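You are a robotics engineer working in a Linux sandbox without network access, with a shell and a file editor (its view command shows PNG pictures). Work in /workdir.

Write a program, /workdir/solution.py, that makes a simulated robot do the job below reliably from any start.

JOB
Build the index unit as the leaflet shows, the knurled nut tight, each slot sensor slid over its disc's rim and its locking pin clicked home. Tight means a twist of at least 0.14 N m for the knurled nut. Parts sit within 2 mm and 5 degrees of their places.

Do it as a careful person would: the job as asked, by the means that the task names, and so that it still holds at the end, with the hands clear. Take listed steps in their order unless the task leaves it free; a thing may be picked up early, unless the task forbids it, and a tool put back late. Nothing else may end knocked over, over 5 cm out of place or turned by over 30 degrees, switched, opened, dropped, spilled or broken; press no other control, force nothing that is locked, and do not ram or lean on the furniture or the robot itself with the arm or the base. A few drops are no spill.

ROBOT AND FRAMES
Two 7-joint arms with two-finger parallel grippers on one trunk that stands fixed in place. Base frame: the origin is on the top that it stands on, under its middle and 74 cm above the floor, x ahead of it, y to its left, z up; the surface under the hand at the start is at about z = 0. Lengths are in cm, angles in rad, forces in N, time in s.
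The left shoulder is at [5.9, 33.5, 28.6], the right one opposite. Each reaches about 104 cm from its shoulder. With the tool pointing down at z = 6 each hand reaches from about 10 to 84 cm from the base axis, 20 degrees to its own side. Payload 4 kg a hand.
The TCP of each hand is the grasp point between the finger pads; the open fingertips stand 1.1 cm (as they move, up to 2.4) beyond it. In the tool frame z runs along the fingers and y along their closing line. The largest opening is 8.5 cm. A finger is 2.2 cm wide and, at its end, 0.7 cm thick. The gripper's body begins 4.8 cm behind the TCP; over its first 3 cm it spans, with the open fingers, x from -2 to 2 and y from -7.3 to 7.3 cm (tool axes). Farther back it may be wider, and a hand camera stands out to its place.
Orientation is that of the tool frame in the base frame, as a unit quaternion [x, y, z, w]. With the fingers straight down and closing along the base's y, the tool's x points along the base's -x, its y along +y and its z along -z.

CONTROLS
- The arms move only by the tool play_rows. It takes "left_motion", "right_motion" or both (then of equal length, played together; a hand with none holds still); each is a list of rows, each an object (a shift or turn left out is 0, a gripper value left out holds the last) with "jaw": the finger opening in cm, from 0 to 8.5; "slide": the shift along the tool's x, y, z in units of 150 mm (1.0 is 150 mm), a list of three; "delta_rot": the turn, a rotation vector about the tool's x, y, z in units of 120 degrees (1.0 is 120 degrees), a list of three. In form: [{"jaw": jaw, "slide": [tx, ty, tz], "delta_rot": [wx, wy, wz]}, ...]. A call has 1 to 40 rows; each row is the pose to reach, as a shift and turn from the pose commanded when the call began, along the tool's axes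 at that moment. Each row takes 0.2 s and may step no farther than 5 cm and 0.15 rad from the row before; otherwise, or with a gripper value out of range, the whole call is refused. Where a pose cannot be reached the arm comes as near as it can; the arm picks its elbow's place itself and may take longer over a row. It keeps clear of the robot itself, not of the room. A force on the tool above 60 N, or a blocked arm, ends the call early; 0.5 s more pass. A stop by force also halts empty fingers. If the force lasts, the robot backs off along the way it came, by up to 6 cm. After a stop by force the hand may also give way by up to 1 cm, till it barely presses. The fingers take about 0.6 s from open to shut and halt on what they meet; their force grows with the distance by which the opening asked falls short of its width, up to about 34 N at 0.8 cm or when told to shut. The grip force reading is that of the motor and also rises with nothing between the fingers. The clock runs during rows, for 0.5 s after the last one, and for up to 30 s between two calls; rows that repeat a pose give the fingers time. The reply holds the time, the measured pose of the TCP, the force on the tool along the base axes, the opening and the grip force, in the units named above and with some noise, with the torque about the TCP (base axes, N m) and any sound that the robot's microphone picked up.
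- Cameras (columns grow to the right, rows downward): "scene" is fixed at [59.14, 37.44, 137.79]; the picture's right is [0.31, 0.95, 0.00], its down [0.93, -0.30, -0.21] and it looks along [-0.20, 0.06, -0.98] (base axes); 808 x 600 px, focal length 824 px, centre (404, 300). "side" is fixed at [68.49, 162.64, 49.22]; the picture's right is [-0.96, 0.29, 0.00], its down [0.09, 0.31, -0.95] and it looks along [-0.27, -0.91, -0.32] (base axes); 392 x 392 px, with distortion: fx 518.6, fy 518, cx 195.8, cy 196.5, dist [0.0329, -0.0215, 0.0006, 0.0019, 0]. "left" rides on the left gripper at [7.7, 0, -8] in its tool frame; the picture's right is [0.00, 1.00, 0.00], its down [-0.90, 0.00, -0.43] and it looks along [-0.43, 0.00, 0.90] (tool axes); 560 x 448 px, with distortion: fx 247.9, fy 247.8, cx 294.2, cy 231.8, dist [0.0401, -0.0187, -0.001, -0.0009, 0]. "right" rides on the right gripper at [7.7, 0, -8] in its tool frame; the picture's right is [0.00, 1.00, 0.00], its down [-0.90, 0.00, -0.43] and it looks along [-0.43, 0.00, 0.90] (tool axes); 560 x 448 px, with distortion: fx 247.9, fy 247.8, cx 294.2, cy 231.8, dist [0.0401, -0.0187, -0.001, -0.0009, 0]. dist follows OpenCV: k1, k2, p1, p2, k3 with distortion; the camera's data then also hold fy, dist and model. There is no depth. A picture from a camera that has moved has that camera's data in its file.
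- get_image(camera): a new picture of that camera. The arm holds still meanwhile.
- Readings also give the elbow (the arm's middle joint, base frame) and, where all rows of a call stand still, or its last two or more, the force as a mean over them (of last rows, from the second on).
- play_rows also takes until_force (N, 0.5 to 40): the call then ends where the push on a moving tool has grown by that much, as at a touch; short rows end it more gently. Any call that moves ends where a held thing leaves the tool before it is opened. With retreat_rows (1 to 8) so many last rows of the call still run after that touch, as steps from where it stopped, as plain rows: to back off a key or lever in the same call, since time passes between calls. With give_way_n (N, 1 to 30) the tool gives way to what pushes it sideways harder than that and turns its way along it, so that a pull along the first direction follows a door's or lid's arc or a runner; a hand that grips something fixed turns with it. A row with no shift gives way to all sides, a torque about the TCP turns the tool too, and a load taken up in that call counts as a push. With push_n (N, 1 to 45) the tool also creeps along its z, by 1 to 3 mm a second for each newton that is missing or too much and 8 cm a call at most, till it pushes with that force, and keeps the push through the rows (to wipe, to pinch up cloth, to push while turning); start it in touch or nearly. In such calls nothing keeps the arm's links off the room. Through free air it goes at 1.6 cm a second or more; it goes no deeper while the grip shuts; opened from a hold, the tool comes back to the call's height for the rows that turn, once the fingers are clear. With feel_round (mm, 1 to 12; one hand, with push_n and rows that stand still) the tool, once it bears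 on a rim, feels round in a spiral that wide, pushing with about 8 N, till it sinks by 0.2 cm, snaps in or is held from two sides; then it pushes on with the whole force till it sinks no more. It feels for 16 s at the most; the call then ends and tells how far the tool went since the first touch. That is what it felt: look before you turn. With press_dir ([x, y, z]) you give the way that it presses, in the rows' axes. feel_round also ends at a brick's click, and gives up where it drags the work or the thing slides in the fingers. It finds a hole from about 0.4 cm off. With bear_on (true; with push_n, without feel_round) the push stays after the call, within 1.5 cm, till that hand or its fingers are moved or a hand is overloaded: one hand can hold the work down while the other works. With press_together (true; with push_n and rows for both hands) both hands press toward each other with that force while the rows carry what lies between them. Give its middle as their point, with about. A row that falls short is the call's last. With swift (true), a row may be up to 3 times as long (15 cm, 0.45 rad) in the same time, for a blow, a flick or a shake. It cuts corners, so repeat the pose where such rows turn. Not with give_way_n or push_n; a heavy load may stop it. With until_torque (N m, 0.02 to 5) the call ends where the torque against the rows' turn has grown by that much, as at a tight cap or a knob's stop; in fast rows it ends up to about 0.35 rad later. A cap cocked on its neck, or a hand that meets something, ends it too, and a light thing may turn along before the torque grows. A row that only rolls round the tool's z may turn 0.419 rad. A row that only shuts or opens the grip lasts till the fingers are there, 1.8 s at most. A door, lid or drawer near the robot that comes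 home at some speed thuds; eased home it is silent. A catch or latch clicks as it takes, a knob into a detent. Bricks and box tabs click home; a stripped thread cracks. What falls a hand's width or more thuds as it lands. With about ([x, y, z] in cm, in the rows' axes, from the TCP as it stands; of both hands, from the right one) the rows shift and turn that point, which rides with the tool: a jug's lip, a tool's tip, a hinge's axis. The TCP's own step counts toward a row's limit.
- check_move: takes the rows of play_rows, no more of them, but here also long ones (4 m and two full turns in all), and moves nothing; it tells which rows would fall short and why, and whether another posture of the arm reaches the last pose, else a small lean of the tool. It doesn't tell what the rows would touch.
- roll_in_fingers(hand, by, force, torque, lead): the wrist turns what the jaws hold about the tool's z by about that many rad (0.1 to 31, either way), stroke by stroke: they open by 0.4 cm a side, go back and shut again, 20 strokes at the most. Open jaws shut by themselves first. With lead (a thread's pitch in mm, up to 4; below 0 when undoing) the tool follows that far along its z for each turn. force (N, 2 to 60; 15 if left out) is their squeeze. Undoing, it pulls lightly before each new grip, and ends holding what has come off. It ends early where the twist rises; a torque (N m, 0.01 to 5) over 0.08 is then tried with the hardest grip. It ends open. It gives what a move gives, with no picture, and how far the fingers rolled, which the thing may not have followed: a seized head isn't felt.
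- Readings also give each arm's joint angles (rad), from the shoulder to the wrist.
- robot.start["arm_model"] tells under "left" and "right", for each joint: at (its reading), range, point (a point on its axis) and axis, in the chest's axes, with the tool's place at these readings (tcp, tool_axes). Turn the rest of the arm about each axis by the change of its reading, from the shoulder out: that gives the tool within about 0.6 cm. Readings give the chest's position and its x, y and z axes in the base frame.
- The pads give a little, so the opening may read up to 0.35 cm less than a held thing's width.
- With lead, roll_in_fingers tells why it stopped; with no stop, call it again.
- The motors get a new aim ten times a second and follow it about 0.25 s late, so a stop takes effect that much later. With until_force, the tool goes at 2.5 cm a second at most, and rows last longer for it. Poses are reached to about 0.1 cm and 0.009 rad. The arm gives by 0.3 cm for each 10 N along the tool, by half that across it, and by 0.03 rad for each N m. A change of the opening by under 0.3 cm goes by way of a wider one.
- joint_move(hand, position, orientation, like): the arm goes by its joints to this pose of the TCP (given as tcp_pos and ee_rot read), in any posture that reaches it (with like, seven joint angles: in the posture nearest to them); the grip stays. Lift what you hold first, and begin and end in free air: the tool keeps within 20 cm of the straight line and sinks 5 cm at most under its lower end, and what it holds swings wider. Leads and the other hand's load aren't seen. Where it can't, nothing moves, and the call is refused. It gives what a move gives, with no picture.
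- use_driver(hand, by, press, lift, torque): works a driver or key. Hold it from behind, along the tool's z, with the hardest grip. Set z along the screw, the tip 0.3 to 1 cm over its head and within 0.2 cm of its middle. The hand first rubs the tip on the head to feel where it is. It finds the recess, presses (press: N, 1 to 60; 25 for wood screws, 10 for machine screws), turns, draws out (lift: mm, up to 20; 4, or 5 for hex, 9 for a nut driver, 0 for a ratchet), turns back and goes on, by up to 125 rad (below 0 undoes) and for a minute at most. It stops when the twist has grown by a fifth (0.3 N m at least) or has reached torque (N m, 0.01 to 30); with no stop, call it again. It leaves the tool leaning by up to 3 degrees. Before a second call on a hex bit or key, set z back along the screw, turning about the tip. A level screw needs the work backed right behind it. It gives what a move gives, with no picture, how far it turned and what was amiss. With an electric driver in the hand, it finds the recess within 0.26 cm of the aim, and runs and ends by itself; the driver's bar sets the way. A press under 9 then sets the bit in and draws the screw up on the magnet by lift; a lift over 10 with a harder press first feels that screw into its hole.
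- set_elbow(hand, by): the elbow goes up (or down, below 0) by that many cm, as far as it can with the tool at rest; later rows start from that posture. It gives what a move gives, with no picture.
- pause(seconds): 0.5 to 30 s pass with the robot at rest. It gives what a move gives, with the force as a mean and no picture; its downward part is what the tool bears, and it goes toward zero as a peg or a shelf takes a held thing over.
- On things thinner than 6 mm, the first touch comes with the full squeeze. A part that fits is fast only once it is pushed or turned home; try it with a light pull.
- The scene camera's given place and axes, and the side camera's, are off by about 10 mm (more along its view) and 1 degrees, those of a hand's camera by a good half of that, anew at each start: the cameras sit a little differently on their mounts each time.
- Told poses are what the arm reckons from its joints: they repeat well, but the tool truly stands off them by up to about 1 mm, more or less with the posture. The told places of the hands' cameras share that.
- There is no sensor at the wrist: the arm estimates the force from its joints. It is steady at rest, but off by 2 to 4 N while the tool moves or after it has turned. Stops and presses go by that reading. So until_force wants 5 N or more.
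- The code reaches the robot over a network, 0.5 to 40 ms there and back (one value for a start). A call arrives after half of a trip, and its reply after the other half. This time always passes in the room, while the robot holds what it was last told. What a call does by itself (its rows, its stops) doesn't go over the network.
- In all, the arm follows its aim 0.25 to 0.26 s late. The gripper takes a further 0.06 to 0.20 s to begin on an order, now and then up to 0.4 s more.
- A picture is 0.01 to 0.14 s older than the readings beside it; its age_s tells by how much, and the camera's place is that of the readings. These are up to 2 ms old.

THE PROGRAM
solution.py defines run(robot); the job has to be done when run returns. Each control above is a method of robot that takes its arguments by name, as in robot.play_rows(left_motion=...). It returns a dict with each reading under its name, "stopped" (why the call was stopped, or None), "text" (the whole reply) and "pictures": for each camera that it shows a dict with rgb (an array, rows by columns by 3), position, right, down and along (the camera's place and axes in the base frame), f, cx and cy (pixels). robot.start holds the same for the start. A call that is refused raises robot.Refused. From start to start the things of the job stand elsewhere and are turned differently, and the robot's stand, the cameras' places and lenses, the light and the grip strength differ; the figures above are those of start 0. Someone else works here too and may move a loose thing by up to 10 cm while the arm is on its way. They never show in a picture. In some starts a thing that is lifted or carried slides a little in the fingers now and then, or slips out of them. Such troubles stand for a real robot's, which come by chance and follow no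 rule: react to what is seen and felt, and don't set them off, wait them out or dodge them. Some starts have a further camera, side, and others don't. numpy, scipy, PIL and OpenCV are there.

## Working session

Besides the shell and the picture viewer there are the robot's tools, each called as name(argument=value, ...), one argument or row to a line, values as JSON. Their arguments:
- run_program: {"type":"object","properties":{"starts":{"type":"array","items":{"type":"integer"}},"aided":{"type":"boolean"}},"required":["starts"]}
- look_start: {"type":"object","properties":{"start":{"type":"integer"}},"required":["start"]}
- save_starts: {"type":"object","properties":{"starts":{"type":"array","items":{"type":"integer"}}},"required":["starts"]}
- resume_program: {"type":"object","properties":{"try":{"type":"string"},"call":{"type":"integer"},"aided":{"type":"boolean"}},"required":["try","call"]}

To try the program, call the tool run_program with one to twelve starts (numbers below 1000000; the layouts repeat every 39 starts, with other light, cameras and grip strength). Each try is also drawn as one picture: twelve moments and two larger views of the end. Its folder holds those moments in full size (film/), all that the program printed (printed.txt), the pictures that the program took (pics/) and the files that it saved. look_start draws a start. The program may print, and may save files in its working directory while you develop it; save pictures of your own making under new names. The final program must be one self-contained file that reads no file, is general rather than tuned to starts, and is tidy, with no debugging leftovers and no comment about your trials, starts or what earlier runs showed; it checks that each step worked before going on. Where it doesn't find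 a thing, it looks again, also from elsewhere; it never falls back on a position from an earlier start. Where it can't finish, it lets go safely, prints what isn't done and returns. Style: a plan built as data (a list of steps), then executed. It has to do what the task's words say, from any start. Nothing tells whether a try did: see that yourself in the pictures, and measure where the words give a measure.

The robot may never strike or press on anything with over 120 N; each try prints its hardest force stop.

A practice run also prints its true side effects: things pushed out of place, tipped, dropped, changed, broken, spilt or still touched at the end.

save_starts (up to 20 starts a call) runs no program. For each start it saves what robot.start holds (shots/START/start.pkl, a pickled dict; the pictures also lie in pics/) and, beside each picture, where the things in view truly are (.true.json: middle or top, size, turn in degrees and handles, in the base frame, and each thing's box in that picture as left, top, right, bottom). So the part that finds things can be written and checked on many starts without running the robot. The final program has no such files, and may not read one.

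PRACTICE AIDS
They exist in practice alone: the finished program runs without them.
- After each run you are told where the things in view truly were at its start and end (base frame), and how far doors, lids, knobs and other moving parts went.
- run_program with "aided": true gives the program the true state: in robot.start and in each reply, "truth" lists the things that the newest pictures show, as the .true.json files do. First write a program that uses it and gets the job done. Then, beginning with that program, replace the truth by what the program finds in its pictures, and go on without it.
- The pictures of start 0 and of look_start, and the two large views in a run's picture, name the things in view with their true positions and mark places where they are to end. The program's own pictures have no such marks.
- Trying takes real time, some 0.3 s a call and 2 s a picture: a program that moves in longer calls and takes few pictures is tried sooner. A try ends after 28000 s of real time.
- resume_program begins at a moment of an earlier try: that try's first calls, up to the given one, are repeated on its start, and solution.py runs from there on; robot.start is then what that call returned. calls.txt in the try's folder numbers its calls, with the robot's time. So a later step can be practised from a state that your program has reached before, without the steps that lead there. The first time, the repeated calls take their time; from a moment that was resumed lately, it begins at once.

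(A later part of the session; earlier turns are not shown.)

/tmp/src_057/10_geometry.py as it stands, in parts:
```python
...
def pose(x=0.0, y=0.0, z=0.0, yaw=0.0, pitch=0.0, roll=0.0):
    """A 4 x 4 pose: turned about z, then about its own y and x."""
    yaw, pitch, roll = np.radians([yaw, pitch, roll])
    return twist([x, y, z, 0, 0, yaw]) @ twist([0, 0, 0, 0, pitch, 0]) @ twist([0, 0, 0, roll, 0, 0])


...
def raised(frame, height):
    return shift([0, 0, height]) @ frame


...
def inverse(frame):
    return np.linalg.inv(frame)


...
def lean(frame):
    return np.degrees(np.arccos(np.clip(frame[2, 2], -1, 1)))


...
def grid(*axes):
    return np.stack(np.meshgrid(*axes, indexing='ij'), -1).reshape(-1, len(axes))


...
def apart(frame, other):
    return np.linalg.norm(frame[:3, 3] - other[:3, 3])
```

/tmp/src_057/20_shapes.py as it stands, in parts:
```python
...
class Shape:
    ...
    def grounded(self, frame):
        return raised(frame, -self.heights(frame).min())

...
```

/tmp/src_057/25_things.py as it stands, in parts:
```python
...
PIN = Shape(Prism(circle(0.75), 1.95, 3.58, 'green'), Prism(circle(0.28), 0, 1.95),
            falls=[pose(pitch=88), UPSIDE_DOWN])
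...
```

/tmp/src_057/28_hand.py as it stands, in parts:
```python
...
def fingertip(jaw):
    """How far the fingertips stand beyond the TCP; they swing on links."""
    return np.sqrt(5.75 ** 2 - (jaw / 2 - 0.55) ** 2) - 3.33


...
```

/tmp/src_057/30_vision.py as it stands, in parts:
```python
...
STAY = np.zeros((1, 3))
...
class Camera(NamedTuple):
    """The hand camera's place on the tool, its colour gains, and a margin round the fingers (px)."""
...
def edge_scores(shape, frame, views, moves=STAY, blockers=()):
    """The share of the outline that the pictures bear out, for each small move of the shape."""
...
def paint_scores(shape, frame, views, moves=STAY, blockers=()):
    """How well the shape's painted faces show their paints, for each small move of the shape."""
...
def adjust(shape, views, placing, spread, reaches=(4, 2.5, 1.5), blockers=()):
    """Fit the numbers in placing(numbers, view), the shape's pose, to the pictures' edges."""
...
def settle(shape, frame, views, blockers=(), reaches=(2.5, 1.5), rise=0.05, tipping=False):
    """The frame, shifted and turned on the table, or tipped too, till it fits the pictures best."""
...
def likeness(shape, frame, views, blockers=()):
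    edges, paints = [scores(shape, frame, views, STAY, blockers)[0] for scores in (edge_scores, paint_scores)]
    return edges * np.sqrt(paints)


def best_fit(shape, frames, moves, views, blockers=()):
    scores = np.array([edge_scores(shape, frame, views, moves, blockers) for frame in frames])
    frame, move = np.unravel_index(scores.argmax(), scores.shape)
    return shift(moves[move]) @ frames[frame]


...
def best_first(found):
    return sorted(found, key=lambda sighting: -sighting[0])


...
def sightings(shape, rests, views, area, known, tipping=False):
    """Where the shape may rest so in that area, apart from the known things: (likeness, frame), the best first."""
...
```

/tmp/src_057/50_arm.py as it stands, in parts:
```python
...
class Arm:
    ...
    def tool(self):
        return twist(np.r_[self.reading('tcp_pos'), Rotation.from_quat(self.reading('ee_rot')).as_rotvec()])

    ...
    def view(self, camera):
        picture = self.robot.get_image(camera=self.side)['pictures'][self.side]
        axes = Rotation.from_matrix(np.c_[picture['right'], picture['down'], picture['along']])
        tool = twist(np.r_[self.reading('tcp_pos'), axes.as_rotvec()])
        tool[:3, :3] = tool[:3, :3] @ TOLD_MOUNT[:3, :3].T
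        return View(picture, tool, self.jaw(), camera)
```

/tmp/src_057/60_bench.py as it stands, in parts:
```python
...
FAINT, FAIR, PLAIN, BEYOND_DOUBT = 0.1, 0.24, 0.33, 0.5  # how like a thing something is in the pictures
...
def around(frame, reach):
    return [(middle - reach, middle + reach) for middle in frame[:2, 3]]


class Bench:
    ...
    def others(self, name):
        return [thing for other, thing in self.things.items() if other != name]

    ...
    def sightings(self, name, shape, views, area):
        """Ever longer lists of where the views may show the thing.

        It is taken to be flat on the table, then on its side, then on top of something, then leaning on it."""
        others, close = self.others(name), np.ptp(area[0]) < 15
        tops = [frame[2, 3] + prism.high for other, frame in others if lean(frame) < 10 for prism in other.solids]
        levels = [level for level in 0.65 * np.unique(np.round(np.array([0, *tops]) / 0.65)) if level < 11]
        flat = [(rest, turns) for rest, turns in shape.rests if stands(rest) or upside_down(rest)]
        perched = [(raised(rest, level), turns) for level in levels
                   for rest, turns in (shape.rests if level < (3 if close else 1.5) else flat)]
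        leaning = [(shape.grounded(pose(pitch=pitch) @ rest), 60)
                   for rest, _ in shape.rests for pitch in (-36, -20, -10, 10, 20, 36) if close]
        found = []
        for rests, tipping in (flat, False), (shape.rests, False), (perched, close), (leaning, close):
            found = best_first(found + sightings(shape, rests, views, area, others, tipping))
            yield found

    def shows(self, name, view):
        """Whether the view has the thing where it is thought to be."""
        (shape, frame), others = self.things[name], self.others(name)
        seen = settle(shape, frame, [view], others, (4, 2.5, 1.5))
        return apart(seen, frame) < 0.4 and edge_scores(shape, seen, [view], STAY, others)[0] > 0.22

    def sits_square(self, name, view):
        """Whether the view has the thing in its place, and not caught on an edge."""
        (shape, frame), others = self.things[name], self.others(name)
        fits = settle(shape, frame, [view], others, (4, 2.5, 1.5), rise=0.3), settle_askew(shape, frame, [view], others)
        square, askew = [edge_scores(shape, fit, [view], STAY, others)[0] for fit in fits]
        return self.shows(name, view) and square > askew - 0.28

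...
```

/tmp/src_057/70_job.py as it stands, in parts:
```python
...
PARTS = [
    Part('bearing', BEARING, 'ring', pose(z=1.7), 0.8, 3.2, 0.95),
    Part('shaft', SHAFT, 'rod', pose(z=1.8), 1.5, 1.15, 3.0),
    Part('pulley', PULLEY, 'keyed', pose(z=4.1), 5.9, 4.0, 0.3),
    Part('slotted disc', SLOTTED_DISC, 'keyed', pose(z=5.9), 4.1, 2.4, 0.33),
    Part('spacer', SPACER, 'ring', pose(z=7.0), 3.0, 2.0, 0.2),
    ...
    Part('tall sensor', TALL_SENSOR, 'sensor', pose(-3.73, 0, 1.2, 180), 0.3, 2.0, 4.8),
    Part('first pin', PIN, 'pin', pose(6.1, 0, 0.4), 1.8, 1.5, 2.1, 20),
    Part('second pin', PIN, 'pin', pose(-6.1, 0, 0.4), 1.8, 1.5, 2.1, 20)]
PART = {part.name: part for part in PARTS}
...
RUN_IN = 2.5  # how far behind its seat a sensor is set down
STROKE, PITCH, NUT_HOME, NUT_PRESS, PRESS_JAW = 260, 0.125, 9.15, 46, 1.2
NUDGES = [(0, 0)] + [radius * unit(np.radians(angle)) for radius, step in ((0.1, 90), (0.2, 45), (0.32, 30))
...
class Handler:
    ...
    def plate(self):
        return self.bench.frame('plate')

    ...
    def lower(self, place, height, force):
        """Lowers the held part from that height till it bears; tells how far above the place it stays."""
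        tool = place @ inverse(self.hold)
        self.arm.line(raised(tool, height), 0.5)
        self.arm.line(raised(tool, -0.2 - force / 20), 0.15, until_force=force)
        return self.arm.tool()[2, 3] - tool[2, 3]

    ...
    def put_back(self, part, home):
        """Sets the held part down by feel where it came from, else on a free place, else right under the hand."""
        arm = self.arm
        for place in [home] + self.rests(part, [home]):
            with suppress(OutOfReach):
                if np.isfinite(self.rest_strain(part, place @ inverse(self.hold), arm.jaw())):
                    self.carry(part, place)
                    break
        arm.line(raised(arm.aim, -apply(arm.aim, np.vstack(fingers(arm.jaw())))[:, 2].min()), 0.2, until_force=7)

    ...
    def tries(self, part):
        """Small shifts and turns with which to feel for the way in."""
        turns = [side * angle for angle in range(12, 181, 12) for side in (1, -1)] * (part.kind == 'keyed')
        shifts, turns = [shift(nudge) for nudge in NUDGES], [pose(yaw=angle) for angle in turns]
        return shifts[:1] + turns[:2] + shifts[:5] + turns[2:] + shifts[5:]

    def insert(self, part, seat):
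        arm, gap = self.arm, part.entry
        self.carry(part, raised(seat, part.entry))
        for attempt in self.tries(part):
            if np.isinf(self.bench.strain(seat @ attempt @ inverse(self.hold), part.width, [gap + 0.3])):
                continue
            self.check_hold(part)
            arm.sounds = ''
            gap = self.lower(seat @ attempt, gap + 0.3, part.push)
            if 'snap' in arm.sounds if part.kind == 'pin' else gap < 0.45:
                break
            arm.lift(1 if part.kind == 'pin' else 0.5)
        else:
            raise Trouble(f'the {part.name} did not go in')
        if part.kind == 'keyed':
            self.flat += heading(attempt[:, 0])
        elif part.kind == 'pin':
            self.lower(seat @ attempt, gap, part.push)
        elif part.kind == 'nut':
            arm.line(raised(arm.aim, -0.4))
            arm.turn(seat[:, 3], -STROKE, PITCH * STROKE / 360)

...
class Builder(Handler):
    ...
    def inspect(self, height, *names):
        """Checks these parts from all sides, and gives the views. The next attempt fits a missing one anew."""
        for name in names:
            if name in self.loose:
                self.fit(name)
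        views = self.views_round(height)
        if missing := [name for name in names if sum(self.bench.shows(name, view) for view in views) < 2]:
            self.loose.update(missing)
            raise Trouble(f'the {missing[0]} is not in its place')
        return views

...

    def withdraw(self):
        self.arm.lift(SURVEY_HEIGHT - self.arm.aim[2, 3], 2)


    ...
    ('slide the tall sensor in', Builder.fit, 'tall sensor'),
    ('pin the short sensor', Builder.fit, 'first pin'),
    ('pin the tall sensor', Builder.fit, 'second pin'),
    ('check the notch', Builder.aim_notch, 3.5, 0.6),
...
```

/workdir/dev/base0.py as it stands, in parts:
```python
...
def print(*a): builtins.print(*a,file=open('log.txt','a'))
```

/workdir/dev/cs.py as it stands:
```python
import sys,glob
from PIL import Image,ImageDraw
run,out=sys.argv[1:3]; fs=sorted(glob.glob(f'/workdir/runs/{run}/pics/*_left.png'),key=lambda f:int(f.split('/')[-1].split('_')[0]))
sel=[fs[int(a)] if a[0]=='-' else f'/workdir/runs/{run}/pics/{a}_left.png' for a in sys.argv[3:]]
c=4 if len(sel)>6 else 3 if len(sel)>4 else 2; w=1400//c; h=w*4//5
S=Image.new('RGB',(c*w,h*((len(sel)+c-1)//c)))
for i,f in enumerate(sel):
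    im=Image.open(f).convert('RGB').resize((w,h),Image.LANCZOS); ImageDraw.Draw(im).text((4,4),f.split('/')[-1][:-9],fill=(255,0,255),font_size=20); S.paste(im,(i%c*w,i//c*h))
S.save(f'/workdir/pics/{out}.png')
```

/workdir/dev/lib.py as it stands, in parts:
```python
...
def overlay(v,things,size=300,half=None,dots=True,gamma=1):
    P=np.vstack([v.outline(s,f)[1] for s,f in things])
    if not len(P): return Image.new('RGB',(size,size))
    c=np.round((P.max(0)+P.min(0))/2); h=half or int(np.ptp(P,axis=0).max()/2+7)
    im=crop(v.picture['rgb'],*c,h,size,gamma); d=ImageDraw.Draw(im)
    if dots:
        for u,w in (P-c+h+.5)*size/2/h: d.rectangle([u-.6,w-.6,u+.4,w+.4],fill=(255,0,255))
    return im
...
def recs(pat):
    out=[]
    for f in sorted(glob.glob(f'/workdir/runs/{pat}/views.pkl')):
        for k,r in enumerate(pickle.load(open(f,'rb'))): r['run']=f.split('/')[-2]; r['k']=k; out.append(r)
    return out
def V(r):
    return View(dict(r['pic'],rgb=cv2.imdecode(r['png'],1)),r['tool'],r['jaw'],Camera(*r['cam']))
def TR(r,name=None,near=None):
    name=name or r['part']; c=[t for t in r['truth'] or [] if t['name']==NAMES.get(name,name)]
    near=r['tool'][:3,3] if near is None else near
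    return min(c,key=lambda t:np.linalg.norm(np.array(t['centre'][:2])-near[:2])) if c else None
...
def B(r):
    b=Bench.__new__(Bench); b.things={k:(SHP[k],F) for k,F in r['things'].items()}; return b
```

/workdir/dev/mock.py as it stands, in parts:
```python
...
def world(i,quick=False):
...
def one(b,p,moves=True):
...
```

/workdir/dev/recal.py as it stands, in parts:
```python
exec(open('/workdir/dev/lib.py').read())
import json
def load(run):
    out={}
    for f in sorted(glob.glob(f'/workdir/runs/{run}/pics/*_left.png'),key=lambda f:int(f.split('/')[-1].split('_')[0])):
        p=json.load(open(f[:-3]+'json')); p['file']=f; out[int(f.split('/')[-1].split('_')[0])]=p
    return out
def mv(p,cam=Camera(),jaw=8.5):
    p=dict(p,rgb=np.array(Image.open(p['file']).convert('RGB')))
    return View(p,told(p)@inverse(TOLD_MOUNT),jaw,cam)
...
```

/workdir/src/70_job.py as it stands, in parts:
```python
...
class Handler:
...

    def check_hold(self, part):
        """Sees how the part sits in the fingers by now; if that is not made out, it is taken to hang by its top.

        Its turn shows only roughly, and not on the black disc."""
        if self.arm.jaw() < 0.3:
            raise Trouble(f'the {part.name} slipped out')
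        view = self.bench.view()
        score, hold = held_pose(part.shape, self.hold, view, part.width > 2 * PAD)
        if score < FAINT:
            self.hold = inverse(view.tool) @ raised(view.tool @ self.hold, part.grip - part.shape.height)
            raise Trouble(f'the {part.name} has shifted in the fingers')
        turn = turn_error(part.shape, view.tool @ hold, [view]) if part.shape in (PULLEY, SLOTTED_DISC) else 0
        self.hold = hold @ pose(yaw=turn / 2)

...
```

View /workdir/pics/h4.png

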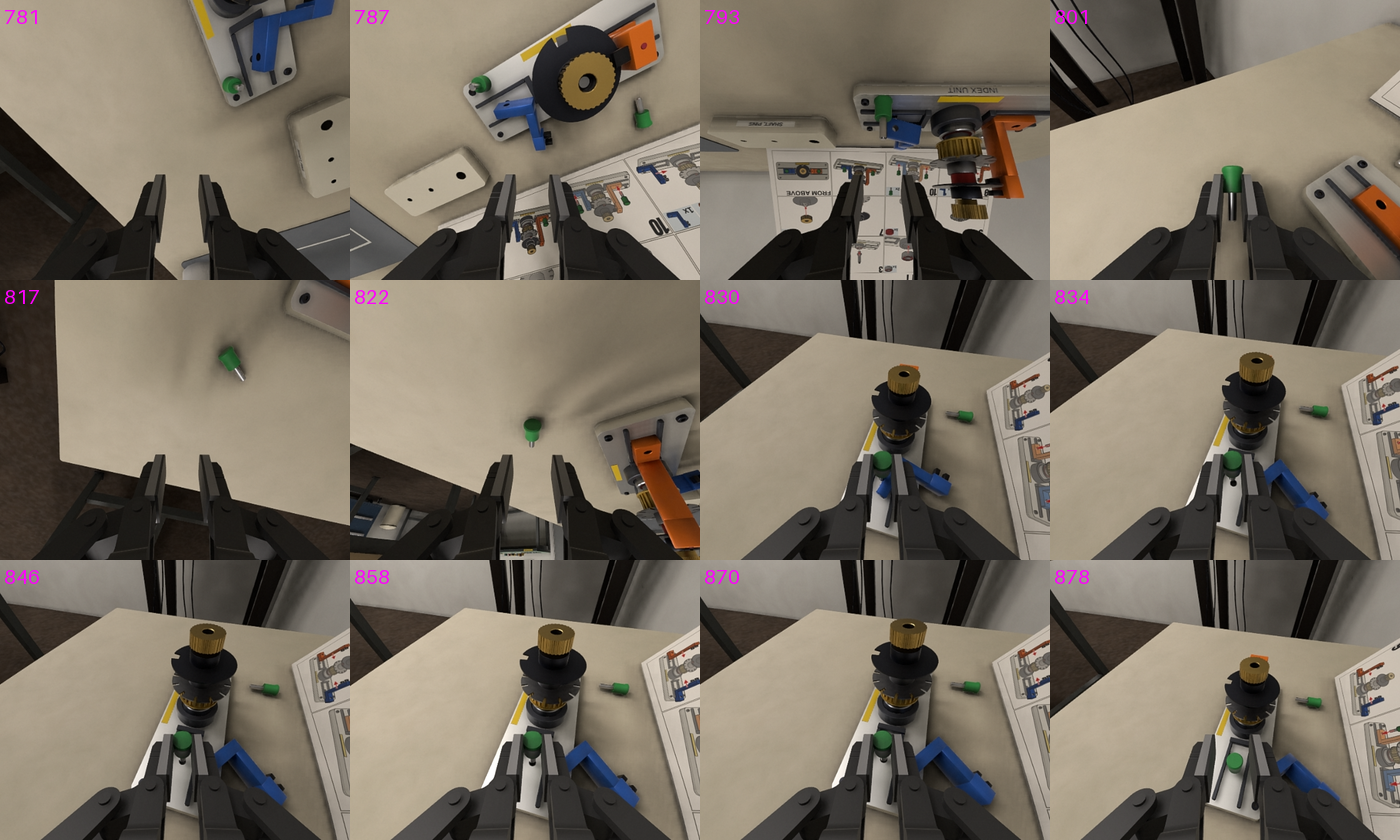

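```bash
cd /workdir && cat > /tmp/t2.py <<'E'
exec(open('/workdir/dev/lib.py').read())
def fits(shape,hold,view):
    pads = view.tool @ pose(z=fingertip(view.jaw) - 0.6)
    def moved(frame, x, z, swing):
        return raised(pads @ pose(x, pitch=swing) @ inverse(pads) @ frame, z)
    def fit(swings, spread,top):
        slides = np.outer(np.arange(-0.9, top, 0.03), [0, 0, 1])
        rough = best_fit(shape, [moved(view.tool @ hold, 0, 0, swing) for swing in swings], slides, [view])
        frame = moved(rough, *adjust(shape, [view], lambda numbers, _: moved(rough, *numbers), spread, (3, 1.5)))
        return edge_scores(shape, frame, [view])[0], frame
    return fit([0], [0.01, 0.3, 1],.3), fit(range(-18, 19, 2), [0.05, 0.3, 5],.3)
for d in sorted(glob.glob('/workdir/runs/0[45]*_*')):
    for r in recs(d.split('/')[-1]):
        if r['who'][-1]=='check_hold' and 'insert' in r['who'] and 'pin' in (r['part'] or ''):
            v=V(r); a,b=fits(PIN,r['hold'],v); t=TR(r)
            print(r['run'],r['k'],'tilt %3d'%np.degrees(np.arcsin(-v.tool[2,0])),f"{a[0]:.2f} gain {b[0]-a[0]:.2f} lean {lean(a[1]):.0f} {lean(b[1]):.0f} true",t and t['tilt'])
E
python3 /tmp/t2.py | sort -k7 -n -r | head -24
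```

```text
047_start7 137 tilt -11 0.24 gain 0.40 lean 0 10 true 0
054_start169 114 tilt -15 0.44 gain 0.33 lean 0 19 true 0
052_start95 129 tilt -16 0.39 gain 0.24 lean 1 4 true 0
047_start37 102 tilt -44 0.60 gain 0.21 lean 0 2 true 0
047_start31 121 tilt  23 0.29 gain 0.16 lean 0 13 true 7
054_start187 115 tilt -65 0.35 gain 0.15 lean 0 7 true 0
047_start8 92 tilt   0 0.34 gain 0.14 lean 0 4 true 1
054_start163 107 tilt -16 0.39 gain 0.13 lean 0 6 true 1
054_start193 118 tilt  44 0.58 gain 0.10 lean 0 8 true 0
054_start191 110 tilt  44 0.61 gain 0.08 lean 0 7 true 1
054_start163 108 tilt -15 0.41 gain 0.08 lean 0 5 true 0
050_start39 110 tilt  21 0.63 gain 0.08 lean 0 3 true 0
047_start31 120 tilt  23 0.46 gain 0.08 lean 0 8 true 7
047_start31 119 tilt  23 0.46 gain 0.08 lean 0 8 true 8
052_start66 96 tilt  23 0.63 gain 0.07 lean 0 3 true 1
051_start49 97 tilt -10 0.44 gain 0.07 lean 0 6 true 0
047_start14 101 tilt  -4 0.34 gain 0.07 lean 0 11 true 0
054_start173 104 tilt -16 0.53 gain 0.06 lean 0 5 true 1
054_start173 103 tilt -16 0.53 gain 0.06 lean 1 3 true 1
054_start168 96 tilt  32 0.61 gain 0.06 lean 0 4 true 1
052_start67 111 tilt  -4 0.41 gain 0.06 lean 0 12 true 1
052_start46 117 tilt  32 0.57 gain 0.06 lean 0 3 true 0
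051_start59 92 tilt  -4 0.47 gain 0.06 lean 0 1 true 0
050_start65 125 tilt  -4 0.45 gain 0.06 lean 0 1 true 0
```

```bash
cd /workdir && cat > /tmp/t3.py <<'E'
exec(open('/workdir/dev/recal.py').read())
N=('short sensor','tall sensor','first pin','second pin')
def show(tag,b,vs,names):
    print(tag,' | '.join(f"{int(sum(b.shows(n,v) for v in vs))} p{paint_scores(*b.things[n],vs,STAY,b.others(n))[0]:.2f} l{likeness(b.things[n][0],settle(*b.things[n],vs,b.others(n),(4,2.5,1.5),rise=.3),vs,b.others(n)):.2f} d{apart(settle(*b.things[n],vs,b.others(n),(4,2.5,1.5),rise=.3),b.frame(n)):.2f}" for n in names))
for d in sorted(glob.glob('/workdir/runs/05[0124]_*')):
    A=recs(d.split('/')[-1])
    R=[r for r in A if 'inspect' in r['who'] and 'find_flat' not in r['who']][-5:]
    if R: show(d[-8:],B(R[0]),[V(r) for r in R],N)
    R=[r for r in A if 'find_flat' in r['who']][-5:]
    if R: show('      shaft',B(R[0]),[V(r) for r in R],['shaft'])
run='057_start1006'; P=load(run); S=pickle.load(open(f'/tmp/{run}.pkl','rb')); cam=Camera(*S['cam'])
S['things'].update({p.name:S['things']['plate']@p.seat for p in PARTS}); b=B(S)
show('1006',b,[mv(P[k],cam,6) for k in (969,971,973,975,977)],N)
show('1006 before pins',b,[mv(P[k],cam,6) for k in (534,536,538,540,542)],N)
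E
python3 /tmp/t3.py
```

```text
      shaft 5 p0.85 l0.57 d0.02
_start39 5 p0.86 l0.54 d0.03 | 5 p0.92 l0.56 d0.06 | 5 p0.97 l0.70 d0.10 | 4 p0.97 l0.76 d0.04
      shaft 5 p0.89 l0.51 d0.07
_start40 5 p0.91 l0.53 d0.05 | 5 p0.90 l0.55 d0.04 | 5 p0.96 l0.70 d0.09 | 4 p0.99 l0.77 d0.06
      shaft 5 p0.90 l0.48 d0.08
      shaft 5 p0.84 l0.47 d0.07
_start54 5 p0.90 l0.55 d0.13 | 5 p0.91 l0.54 d0.10 | 5 p0.97 l0.71 d0.04 | 4 p0.95 l0.74 d0.07
      shaft 5 p0.88 l0.48 d0.03
_start60 5 p0.86 l0.48 d0.13 | 5 p0.88 l0.47 d0.06 | 5 p0.96 l0.69 d0.08 | 4 p0.95 l0.71 d0.04
      shaft 5 p0.90 l0.48 d0.03
_start65 5 p0.84 l0.50 d0.05 | 5 p0.90 l0.56 d0.03 | 5 p0.97 l0.70 d0.06 | 4 p0.98 l0.78 d0.13
      shaft 5 p0.84 l0.52 d0.07
_start72 5 p0.86 l0.45 d0.17 | 5 p0.89 l0.50 d0.06 | 5 p0.98 l0.66 d0.08 | 4 p0.97 l0.74 d0.07
      shaft 5 p0.82 l0.41 d0.11
_start49 5 p0.86 l0.52 d0.05 | 5 p0.90 l0.55 d0.10 | 5 p0.97 l0.71 d0.12 | 4 p0.99 l0.79 d0.14
      shaft 5 p0.81 l0.52 d0.07
_start50 5 p0.87 l0.51 d0.09 | 5 p0.89 l0.54 d0.04 | 5 p0.97 l0.72 d0.07 | 4 p0.95 l0.75 d0.08
      shaft 5 p0.83 l0.48 d0.04
_start55 5 p0.84 l0.52 d0.07 | 5 p0.89 l0.54 d0.05 | 5 p0.97 l0.69 d0.03 | 4 p0.97 l0.72 d0.08
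      shaft 5 p0.87 l0.48 d0.05
      shaft 5 p0.81 l0.52 d0.11
_start57 5 p0.87 l0.51 d0.07 | 5 p0.89 l0.53 d0.08 | 5 p0.97 l0.69 d0.04 | 4 p0.91 l0.72 d0.07
      shaft 5 p0.89 l0.48 d0.05
_start58 5 p0.87 l0.48 d0.11 | 5 p0.90 l0.52 d0.08 | 5 p0.98 l0.69 d0.04 | 4 p0.96 l0.74 d0.05
      shaft 5 p0.85 l0.50 d0.07
_start59 5 p0.88 l0.52 d0.05 | 5 p0.89 l0.53 d0.04 | 5 p0.98 l0.70 d0.05 | 4 p0.96 l0.71 d0.08
      shaft 5 p0.90 l0.49 d0.05
_start61 5 p0.88 l0.48 d0.10 | 5 p0.92 l0.47 d0.05 | 5 p0.96 l0.63 d0.04 | 4 p0.94 l0.70 d0.02
      shaft 5 p0.88 l0.49 d0.05
_start46 5 p0.90 l0.50 d0.07 | 5 p0.90 l0.59 d0.05 | 5 p0.98 l0.73 d0.03 | 5 p0.94 l0.75 d0.07
      shaft 5 p0.90 l0.50 d0.04
_start62 5 p0.88 l0.54 d0.12 | 5 p0.88 l0.54 d0.09 | 5 p0.97 l0.71 d0.10 | 4 p0.95 l0.72 d0.13
      shaft 5 p0.84 l0.47 d0.05
_start63 5 p0.84 l0.51 d0.24 | 5 p0.92 l0.52 d0.09 | 5 p0.98 l0.73 d0.13 | 4 p0.98 l0.72 d0.09
      shaft 5 p0.86 l0.42 d0.05
_start66 5 p0.89 l0.57 d0.03 | 5 p0.88 l0.56 d0.07 | 5 p0.98 l0.71 d0.08 | 4 p0.94 l0.75 d0.07
      shaft 5 p0.85 l0.45 d0.05
_start67 5 p0.85 l0.51 d0.04 | 5 p0.86 l0.49 d0.02 | 5 p0.96 l0.68 d0.04 | 4 p0.97 l0.68 d0.10
      shaft 5 p0.87 l0.47 d0.05
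_start71 5 p0.88 l0.52 d0.04 | 5 p0.89 l0.56 d0.04 | 5 p0.99 l0.73 d0.02 | 4 p0.96 l0.75 d0.04
      shaft 5 p0.86 l0.50 d0.05
_start75 5 p0.87 l0.52 d0.05 | 5 p0.90 l0.54 d0.05 | 5 p0.98 l0.69 d0.07 | 4 p0.95 l0.76 d0.07
      shaft 5 p0.90 l0.49 d0.04
_start95 5 p0.89 l0.48 d0.03 | 5 p0.90 l0.57 d0.07 | 5 p0.98 l0.69 d0.15 | 5 p0.94 l0.72 d0.13
      shaft 5 p0.88 l0.56 d0.08
start163 5 p0.90 l0.49 d0.19 | 5 p0.89 l0.57 d0.18 | 5 p0.99 l0.73 d0.05 | 5 p0.90 l0.70 d0.07
      shaft 5 p0.84 l0.47 d0.16
start168 5 p0.88 l0.52 d0.08 | 5 p0.92 l0.52 d0.03 | 5 p0.98 l0.69 d0.05 | 4 p0.93 l0.70 d0.05
      shaft 5 p0.88 l0.45 d0.07
start169 5 p0.87 l0.47 d0.05 | 5 p0.90 l0.54 d0.04 | 5 p0.95 l0.67 d0.17 | 4 p0.97 l0.76 d0.08
      shaft 5 p0.86 l0.56 d0.10
start173 5 p0.90 l0.49 d0.10 | 5 p0.91 l0.55 d0.03 | 4 p0.95 l0.65 d0.15 | 5 p0.94 l0.71 d0.11
      shaft 5 p0.89 l0.53 d0.03
      shaft 0 p0.45 l0.02 d0.08
start187 5 p0.87 l0.54 d0.11 | 5 p0.88 l0.53 d0.06 | 5 p0.99 l0.75 d0.04 | 4 p0.97 l0.74 d0.04
      shaft 5 p0.89 l0.44 d0.05
start191 5 p0.88 l0.54 d0.03 | 5 p0.90 l0.57 d0.06 | 5 p0.97 l0.72 d0.08 | 4 p0.97 l0.77 d0.09
      shaft 5 p0.87 l0.50 d0.06
start193 5 p0.89 l0.52 d0.08 | 5 p0.90 l0.57 d0.06 | 5 p0.98 l0.73 d0.05 | 4 p0.98 l0.78 d0.04
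      shaft 5 p0.85 l0.50 d0.05
1006 1 p0.00 l0.01 d0.35 | 5 p0.89 l0.56 d0.07 | 5 p1.00 l0.73 d0.06 | 4 p0.96 l0.73 d0.14
1006 before pins 1 p0.00 l0.01 d0.17 | 1 p0.00 l0.00 d0.26 | 2 p0.00 l0.00 d0.15 | 0 p0.00 l-0.01 d0.29
```

```bash
cd /workdir && python3 - <<'E'
import re
p='src/60_bench.py'; s=open(p).read()
s=s.replace('''    def sits_square(self, name, view):''','''    def confirms(self, name, views):
        """Whether the views together have the thing's outline and its colour where it is thought to be."""
        (shape, frame), others = self.things[name], self.others(name)
        seen = settle(shape, frame, views, others, (4, 2.5, 1.5), rise=0.3)
        return apart(seen, frame) < 0.4 and likeness(shape, seen, views, others) > FAIR

    def sits_square(self, name, view):''')
open(p,'w').write(s)
p='src/70_job.py'; s=open(p).read()
s=s.replace("if sum(self.bench.shows(name, view) for view in views) < 2]:","if not self.bench.confirms(name, views)]:")
s=s.replace('''    def withdraw(self):''','''    def lock(self, sensor, pin):
        self.inspect(17, sensor)
        self.fit(pin)

    def withdraw(self):''')
s=s.replace("Builder.fit, 'first pin')","Builder.lock, 'short sensor', 'first pin')").replace("Builder.fit, 'second pin')","Builder.lock, 'tall sensor', 'second pin')")
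open(p,'w').write(s)
E
ls runs/057_start1003/pics | grep png | tr '\n' ' ' | sed 's/_left.png//g' | tail -c 260; python3 dev/cs.py 057_start1003 h4 $(ls runs/057_start1003/pics | grep left.png | sed 's/_left.png//' | awk '$1>=575' | head -12)
```

```text
478 480 483 485 499 501 503 506 508 510 512 515 522 529 531 534 536 539 545 556 558 560 563 574 576 578 580 583 585 587 589 592 594 596 598 601 605 609 611 613 617 622 624 626 628 630 632 634 637 640 643 645 647 649 651 653 655 658 661 663 665 668 670 674 676 
```

View /workdir/pics/h4.png

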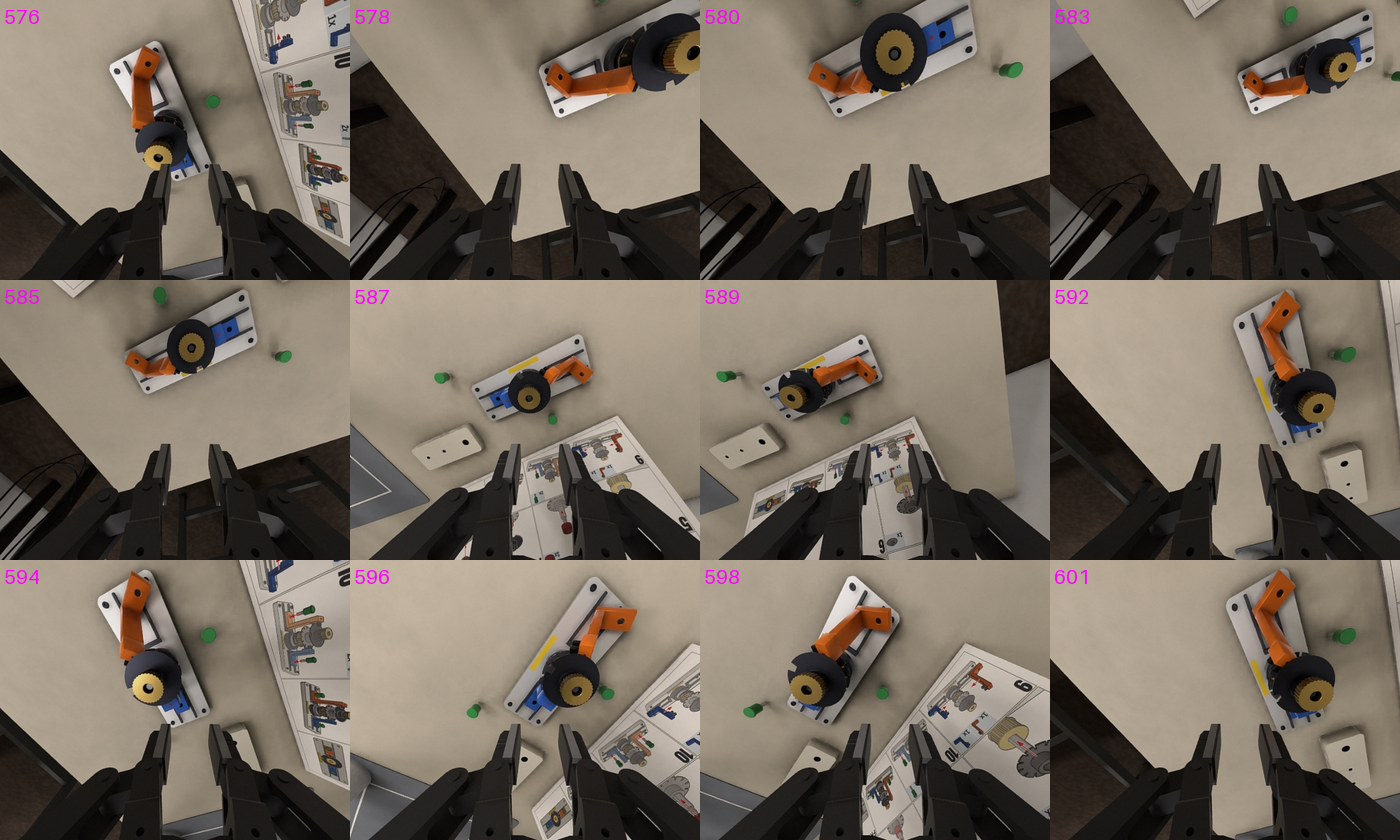

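```bash
cd /workdir && cat dev/mock.py | head -40; cat > /tmp/t4.py <<'E'
exec(open('/workdir/dev/recal.py').read())
def setup(run,name):
    P=load(run); S=pickle.load(open(f'/tmp/{run}.pkl','rb')); cam=Camera(*S['cam'])
    S['things'].update({p.name:S['things']['plate']@(p.seat if p.name!='nut' else pose(z=NUT_HOME)) for p in PARTS if 'pin' not in p.name and p.name!=name}); return P,cam,B(S)
run,name,ks,at=[('057_start1003','tall sensor',(592,594,596,598),-5),('057_start1006','short sensor',(781,783,785,787),5)][int(sys.argv[1])]
P,cam,b=setup(run,name); vs=[mv(P[k],cam,3) for k in ks]; shape=PART[name].shape; area=around(b.frame('plate')@pose(at),5); ims=[]
for tag,rests in [('table',[(shape.grounded(pose(pitch=p)@r),60) for r,_ in shape.rests for p in (-36,-20,-10,10,20,36)]),
                  ('plate',[(raised(shape.grounded(pose(pitch=p)@r),1.3),60) for r,_ in shape.rests for p in (-36,-20,-10,10,20,36)]),
                  ('cone',[(raised(shape.grounded(pose(pitch=28)@pose(yaw=s)),1.3),60) for s in range(0,360,45)])]:
    t=time.time(); f=sightings(shape,rests,vs,area,b.others(name),True)
    print(run,tag,f'{time.time()-t:.0f}s',[(round(s,2),round(lean(F)),(inverse(b.frame('plate'))@F)[:3,3].round(1)) for s,F in f[:3]])
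    ims+=[overlay(v,[(shape,f[0][1])],size=280) for v in vs]; pickle.dump(f[0][1],open(f'/tmp/{run}_{tag}.pkl','wb'))
Sx=Image.new('RGB',(1120,840))
for i,im in enumerate(ims): Sx.paste(im,(i%4*280,i//4*280))
Sx.save(f'/workdir/pics/h6_{sys.argv[1]}.png')
E
(python3 /tmp/t4.py 0 & python3 /tmp/t4.py 1; wait)
```

```text
from lib import *
import lib
class R:
    Refused=KeyError
    def __init__(s,i): s.start=pickle.load(open(f'/workdir/shots/{i}/start.pkl','rb')); s.n=0
    def play_rows(s): pass
    joint_move=play_rows
def call(self,control,goal,**k):
    self.aim=goal; self.robot.n+=1; self.reply=dict(self.reply); self.top=max(getattr(self,'top',0),goal[2,3])
    self.q=np.array(k['like']) if 'like' in k else self.chain.solve(goal,getattr(self,'q',None)); return True
Arm.call=call; Arm.view=lambda *a:None
def grip(self,j): self.reply['left_gripper_width']=j
Arm.grip=grip
def joints(s):
    q=s.chain.solve(s.aim,getattr(s,'q',None)); return s.chain.solve(s.aim) if q is None else q
Arm.joints=joints
def tl(F): return int(round(np.degrees(np.arcsin(-F[2,0]))))
def world(i,quick=False):
    b=Builder(R(i)); B=b.bench; L=layout(i); g=lambda n:[t for t in L if t['name']==n]
    b.make_room(); quick or B.survey()
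    bd=g('shaft board')[0]; P=pose(36,33.2,0,-135) if i in(26,35) else pose(bd['centre'][0]+10.9,bd['centre'][1]+18,0,-135)
    lf=(g('index unit leaflet')+[dict(centre=[62,26],yaw=-135)])[0]
    B.things.update(plate=(PLATE,P),leaflet=(EASEL,pose(*lf['centre'][:2],0,lf['yaw'])@pose(0,-9.65,.4,roll=60)))
    if i==35: B.things['leaflet']=EASEL,pose(49.19,22.93,.4,-141.4,roll=60)
    n=quick or len([B.view_from(t) for t in [B.vantage(P[:3,3],*l) for l in CALIBRATION] if B.can_stand(t)])
    B.things['board']=BOARD,true_frame(bd)@pose(-.4)
    for p in PARTS:
        ts=g(NAMES.get(p.name,p.name))
        if len(ts)<=(p.name=='second pin'): continue
        t=ts[p.name=='second pin']; F=true_frame(t)
        if t['tilt']>45: F=pose(*t['centre'][:2],0,t['yaw']+90)@pose(-1.8,0,.66,pitch=88)
        B.things[p.name]=p.shape,F
    return b,n
def one(b,p,moves=True):
    B=b.bench; o=''
    for rep in range(4):
        F=B.frame(p.name); b.arm.top=0
        if moves: B.views_over(apply(F,p.shape.middle),14+p.shape.height/2)
        try: (g,w,op),pl,d=b.plan_move(p)
        except Trouble: raise Trouble(o+'NOGRIP')
057_start1006 table 20s [(np.float64(0.53), 99, array([3.7, 0.6, 2.8])), (np.float64(0.17), 90, array([3.3, 0.7, 2.7])), (np.float64(0.17), 115, array([3.5, 1.4, 3.4]))]
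057_start1006 plate 22s [(np.float64(0.52), 99, array([3.8, 0.6, 2.8])), (np.float64(0.52), 99, array([3.8, 0.6, 2.8])), (np.float64(0.52), 99, array([3.8, 0.6, 2.8]))]
057_start1006 cone 15s [(np.float64(0.13), 28, array([4. , 1.2, 1.7])), (np.float64(0.12), 33, array([3.8, 1.2, 2.1])), (np.float64(0.11), 33, array([3.9, 0.9, 1.5]))]
057_start1003 table 27s [(np.float64(0.12), 90, array([-13.9,  -2. ,   2.9])), (np.float64(0.12), 135, array([-3.5, -1. ,  5.8])), (np.float64(0.11), 99, array([-13.9,  -2.1,   3.9]))]
057_start1003 plate 25s [(np.float64(0.19), 30, array([-6.6, -0.5,  1.2])), (np.float64(0.17), 35, array([-8.5,  2.3,  2.8])), (np.float64(0.15), 116, array([-1.8, -1. ,  6. ]))]
057_start1003 cone 17s [(np.float64(0.46), 36, array([-7.2, -0.3,  1.7])), (np.float64(0.32), 29, array([-7.1, -0.3,  1.8])), (np.float64(0.31), 28, array([-7.2, -0.3,  1.7]))]
```

View /workdir/pics/h6_0.png

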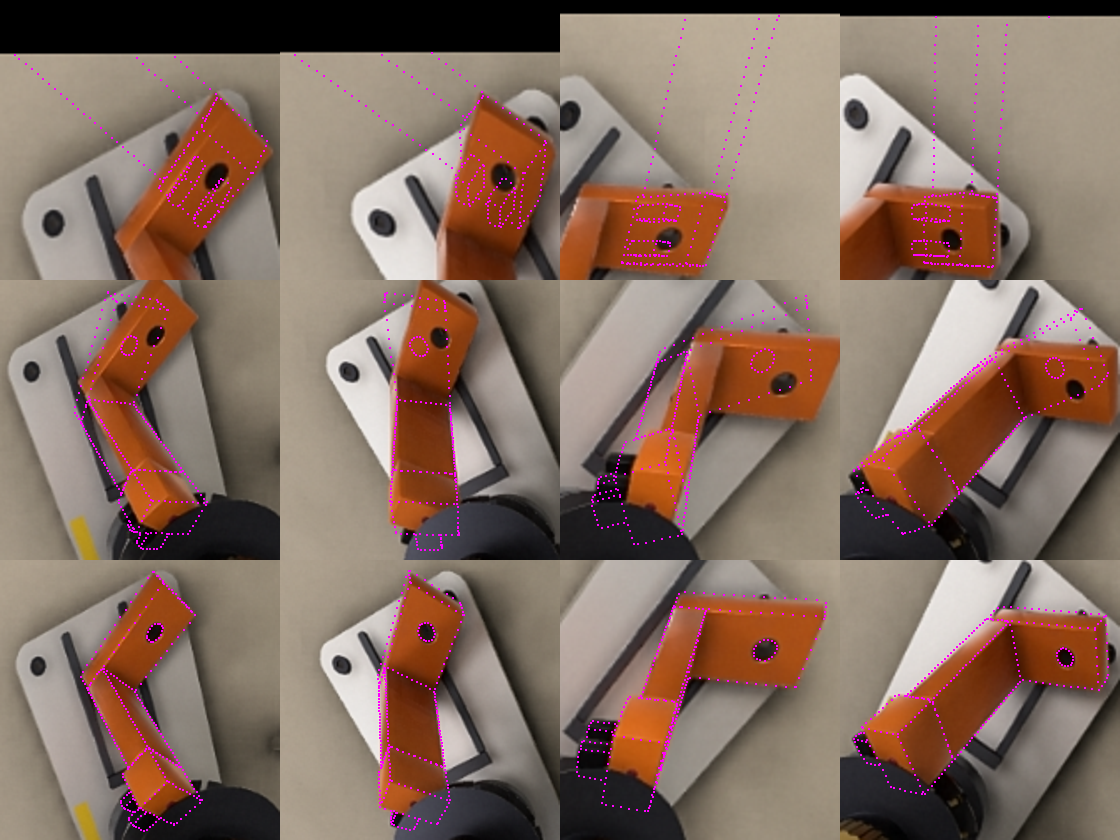

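```bash
cd /workdir && sed -n 40,70p dev/mock.py; ls shots; python3 -c "print(1003%39,1006%39)"
```

```text
        except Trouble: raise Trouble(o+'NOGRIP')
        hold=inverse(g)@F; o+="n"*int(op-w<1)+f"{tl(g)}"+('' if stands(F) else f'>{tl(pl@inverse(hold))}')+('' if p.kind!='sensor' else 'x%.0f'%(10*(inverse(F)@g@pose(z=fingertip(w)-PAD))[0,3]))+('' if d else f'R{lean(pl):.0f}z{p.shape.heights(pl).min():.1f},'.replace('R0z0.0','R').replace('R0z-0.0','R'))
        up=lambda T,F:raised(T,apply(F,p.shape.points)[:,2].max()+5-T[2,3])
        if moves:
            b.arm.grip(op); B.travel(up(g,F)); b.arm.line(g); b.arm.grip(w); del B.things[p.name]; b.hold=hold; b.arm.top=0
            b.carry(p,raised(pl@pose(RUN_IN*(d and p.kind=='sensor')),p.entry*d)); o+=f'^{b.arm.top:.0f}'*bool(b.arm.top>34)
            b.arm.grip(w+1); b.arm.line(up(pl@inverse(hold),pl))
        if 1<lean(pl)<76 and abs(lean(pl)-lean(F))>2: pl=pose(*pl[:2,3],0,heading(pl[:,0]))
        B.things[p.name]=p.shape,raised(pl,-.75*(p.kind=='nut')) if d else p.shape.grounded(pl)
        if d: return o
    raise Trouble(o+'LOOP')
if __name__=='__main__':
  for i in map(int,sys.argv[1:]):
    t0=time.time(); b,n=world(i); out=[]
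    for p in PARTS:
        if p.name not in b.bench.things: out.append('?'); b.bench.things[p.name]=p.shape,b.plate()@p.seat; continue
        if p.name=='pulley': b.flat=(i*77)%360
        try: out.append(one(b,p))
        except Trouble as e: out.append(f'[{p.name}:{e}]'); b.bench.load=b.bench.load[:0]; b.bench.things[p.name]=p.shape,b.plate()@p.seat; b.arm.line(tool_pose([40,45,30],180)); b.arm.q=None
    print(i,f'c{n}',*out,f'{time.time()-t0:.0f}s',flush=True)
0
1
10
11
12
13
14
15
16
17
18
19
2
20
21
22
23
24
25
26
27
28
29
3
30
31
32
33
34
35
36
37
38
4
5
6
7
8
9
28 31
```

```bash
cd /workdir && python3 - <<'E'
p='src/60_bench.py'; s=open(p).read()
old=s[s.index("        found = []\n        for rests, tipping in"):s.index("            found = best_first(found + sightings(shape, rests, views, area, others, tipping))")]
new='''        propped = [(raised(shape.grounded(pose(pitch=30) @ pose(yaw=spin)), level), 60)
                   for level, spin in grid([0, 1.3], range(0, 360, 45)[:shape.turns]) if close]
        found = []
        for rests, tipping in (flat, False), (shape.rests, False), (perched, close), (leaning, True), (propped, True):
'''
s=s.replace(old,new)
open(p,'w').write(s)
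p='src/70_job.py'; s=open(p).read()
s=s.replace('''        return shifts[:1] + turns[:2] + shifts[:5] + turns[2:] + shifts[5:]
''','''        if part.kind == 'pin':
            return shifts[:5] + shifts[5:13:2]
        return shifts[:1] + turns[:2] + shifts[:5] + turns[2:] + shifts[5:]
''')
s=s.replace('''            gap = self.lower(seat @ attempt, gap + 0.3, part.push)
            if 'snap' in''','''            gap = self.lower(seat @ attempt, gap + 0.3, part.push)
            if part.kind == 'pin' and gap < part.entry - 0.5:
                gap = self.lower(seat @ attempt, gap, CLICK_PRESS)
            if 'snap' in''')
s=s.replace("self.lower(seat @ attempt, gap, part.push)","self.lower(seat @ attempt, gap, CLICK_PRESS)")
s=s.replace("1.8, 1.5, 2.1, 20)","1.8, 1.5, 2.1, 8)")
s=s.replace("STROKE, PITCH, NUT_HOME,","CLICK_PRESS = 20  # N; only for a pin that has found its hole, since it would swing in the fingers\nSTROKE, PITCH, NUT_HOME,")
s=s.replace('''        """Sets the held part down by feel where it came from, else on a free place, else right under the hand."""
        arm = self.arm
        for place in [home] + self.rests(part, [home]):''','''        """Sets the held part down by feel where it stood, else on a free place, else right under the hand."""
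        arm, free = self.arm, self.rests(part, [home])
        for place in [home] + free if lean(home) < 5 else free + [home]:''')
open(p,'w').write(s)
E
cat > /tmp/t5.py <<'E'
import sys; sys.path.insert(0,'/workdir/dev')
from mock import *
for run,i,name,tag in ('057_start1003',28,'tall sensor','cone'),('057_start1006',31,'short sensor','table'):
    b,n=world(i,True); S=pickle.load(open(f'/tmp/{run}.pkl','rb')); B=b.bench
    for k in 'plate','leaflet','board': B.things[k]=B.things[k][0],S['things'][k]
    for p in PARTS[:9]: B.things[p.name]=p.shape,b.plate()@(p.seat if p.name!='nut' else pose(z=NUT_HOME))
    B.things[name]=PART[name].shape,pickle.load(open(f'/tmp/{run}_{tag}.pkl','rb'))
    t=time.time()
    try: print(run,one(b,PART[name]),time.time()-t)
    except Trouble as e: print(run,e)
E
python3 /tmp/t5.py
```

```text
057_start1003 there is no free way
057_start1006 0>0x-5R99z0.0,-55>44x-6R,0x9 23.775461673736572
```

```bash
cd /workdir && diff -r /tmp/src_057 src; cmp solution.py /tmp/solution_057.py && echo same-as-057
```

```text
diff -r /tmp/src_057/60_bench.py src/60_bench.py
160a161,162
>         propped = [(raised(shape.grounded(pose(pitch=30) @ pose(yaw=spin)), level), 60)
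>                    for level, spin in grid([0, 1.3], range(0, 360, 45)[:shape.turns]) if close]
162c164
<         for rests, tipping in (flat, False), (shape.rests, False), (perched, close), (leaning, close):
---
>         for rests, tipping in (flat, False), (shape.rests, False), (perched, close), (leaning, True), (propped, True):
170a173,178
> 
>     def confirms(self, name, views):
>         """Whether the views together have the thing's outline and its colour where it is thought to be."""
>         (shape, frame), others = self.things[name], self.others(name)
>         seen = settle(shape, frame, views, others, (4, 2.5, 1.5), rise=0.3)
>         return apart(seen, frame) < 0.4 and likeness(shape, seen, views, others) > FAIR
diff -r /tmp/src_057/70_job.py src/70_job.py
32,33c32,33
<     Part('first pin', PIN, 'pin', pose(6.1, 0, 0.4), 1.8, 1.5, 2.1, 20),
<     Part('second pin', PIN, 'pin', pose(-6.1, 0, 0.4), 1.8, 1.5, 2.1, 20)]
---
>     Part('first pin', PIN, 'pin', pose(6.1, 0, 0.4), 1.8, 1.5, 2.1, 8),
>     Part('second pin', PIN, 'pin', pose(-6.1, 0, 0.4), 1.8, 1.5, 2.1, 8)]
42a43
> CLICK_PRESS = 20  # N; only for a pin that has found its hole, since it would swing in the fingers
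331,333c332,334
<         """Sets the held part down by feel where it came from, else on a free place, else right under the hand."""
<         arm = self.arm
<         for place in [home] + self.rests(part, [home]):
---
>         """Sets the held part down by feel where it stood, else on a free place, else right under the hand."""
>         arm, free = self.arm, self.rests(part, [home])
>         for place in [home] + free if lean(home) < 5 else free + [home]:
353a355,356
>         if part.kind == 'pin':
>             return shifts[:5] + shifts[5:13:2]
364a368,369
>             if part.kind == 'pin' and gap < part.entry - 0.5:
>                 gap = self.lower(seat @ attempt, gap, CLICK_PRESS)
373c378
<             self.lower(seat @ attempt, gap, part.push)
---
>             self.lower(seat @ attempt, gap, CLICK_PRESS)
454c459
<         if missing := [name for name in names if sum(self.bench.shows(name, view) for view in views) < 2]:
---
>         if missing := [name for name in names if not self.bench.confirms(name, views)]:
550a556,559
>     def lock(self, sensor, pin):
>         self.inspect(17, sensor)
>         self.fit(pin)
> 
571,572c580,581
<     ('pin the short sensor', Builder.fit, 'first pin'),
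<     ('pin the tall sensor', Builder.fit, 'second pin'),
---
>     ('pin the short sensor', Builder.lock, 'short sensor', 'first pin'),
>     ('pin the tall sensor', Builder.lock, 'tall sensor', 'second pin'),
same-as-057
```

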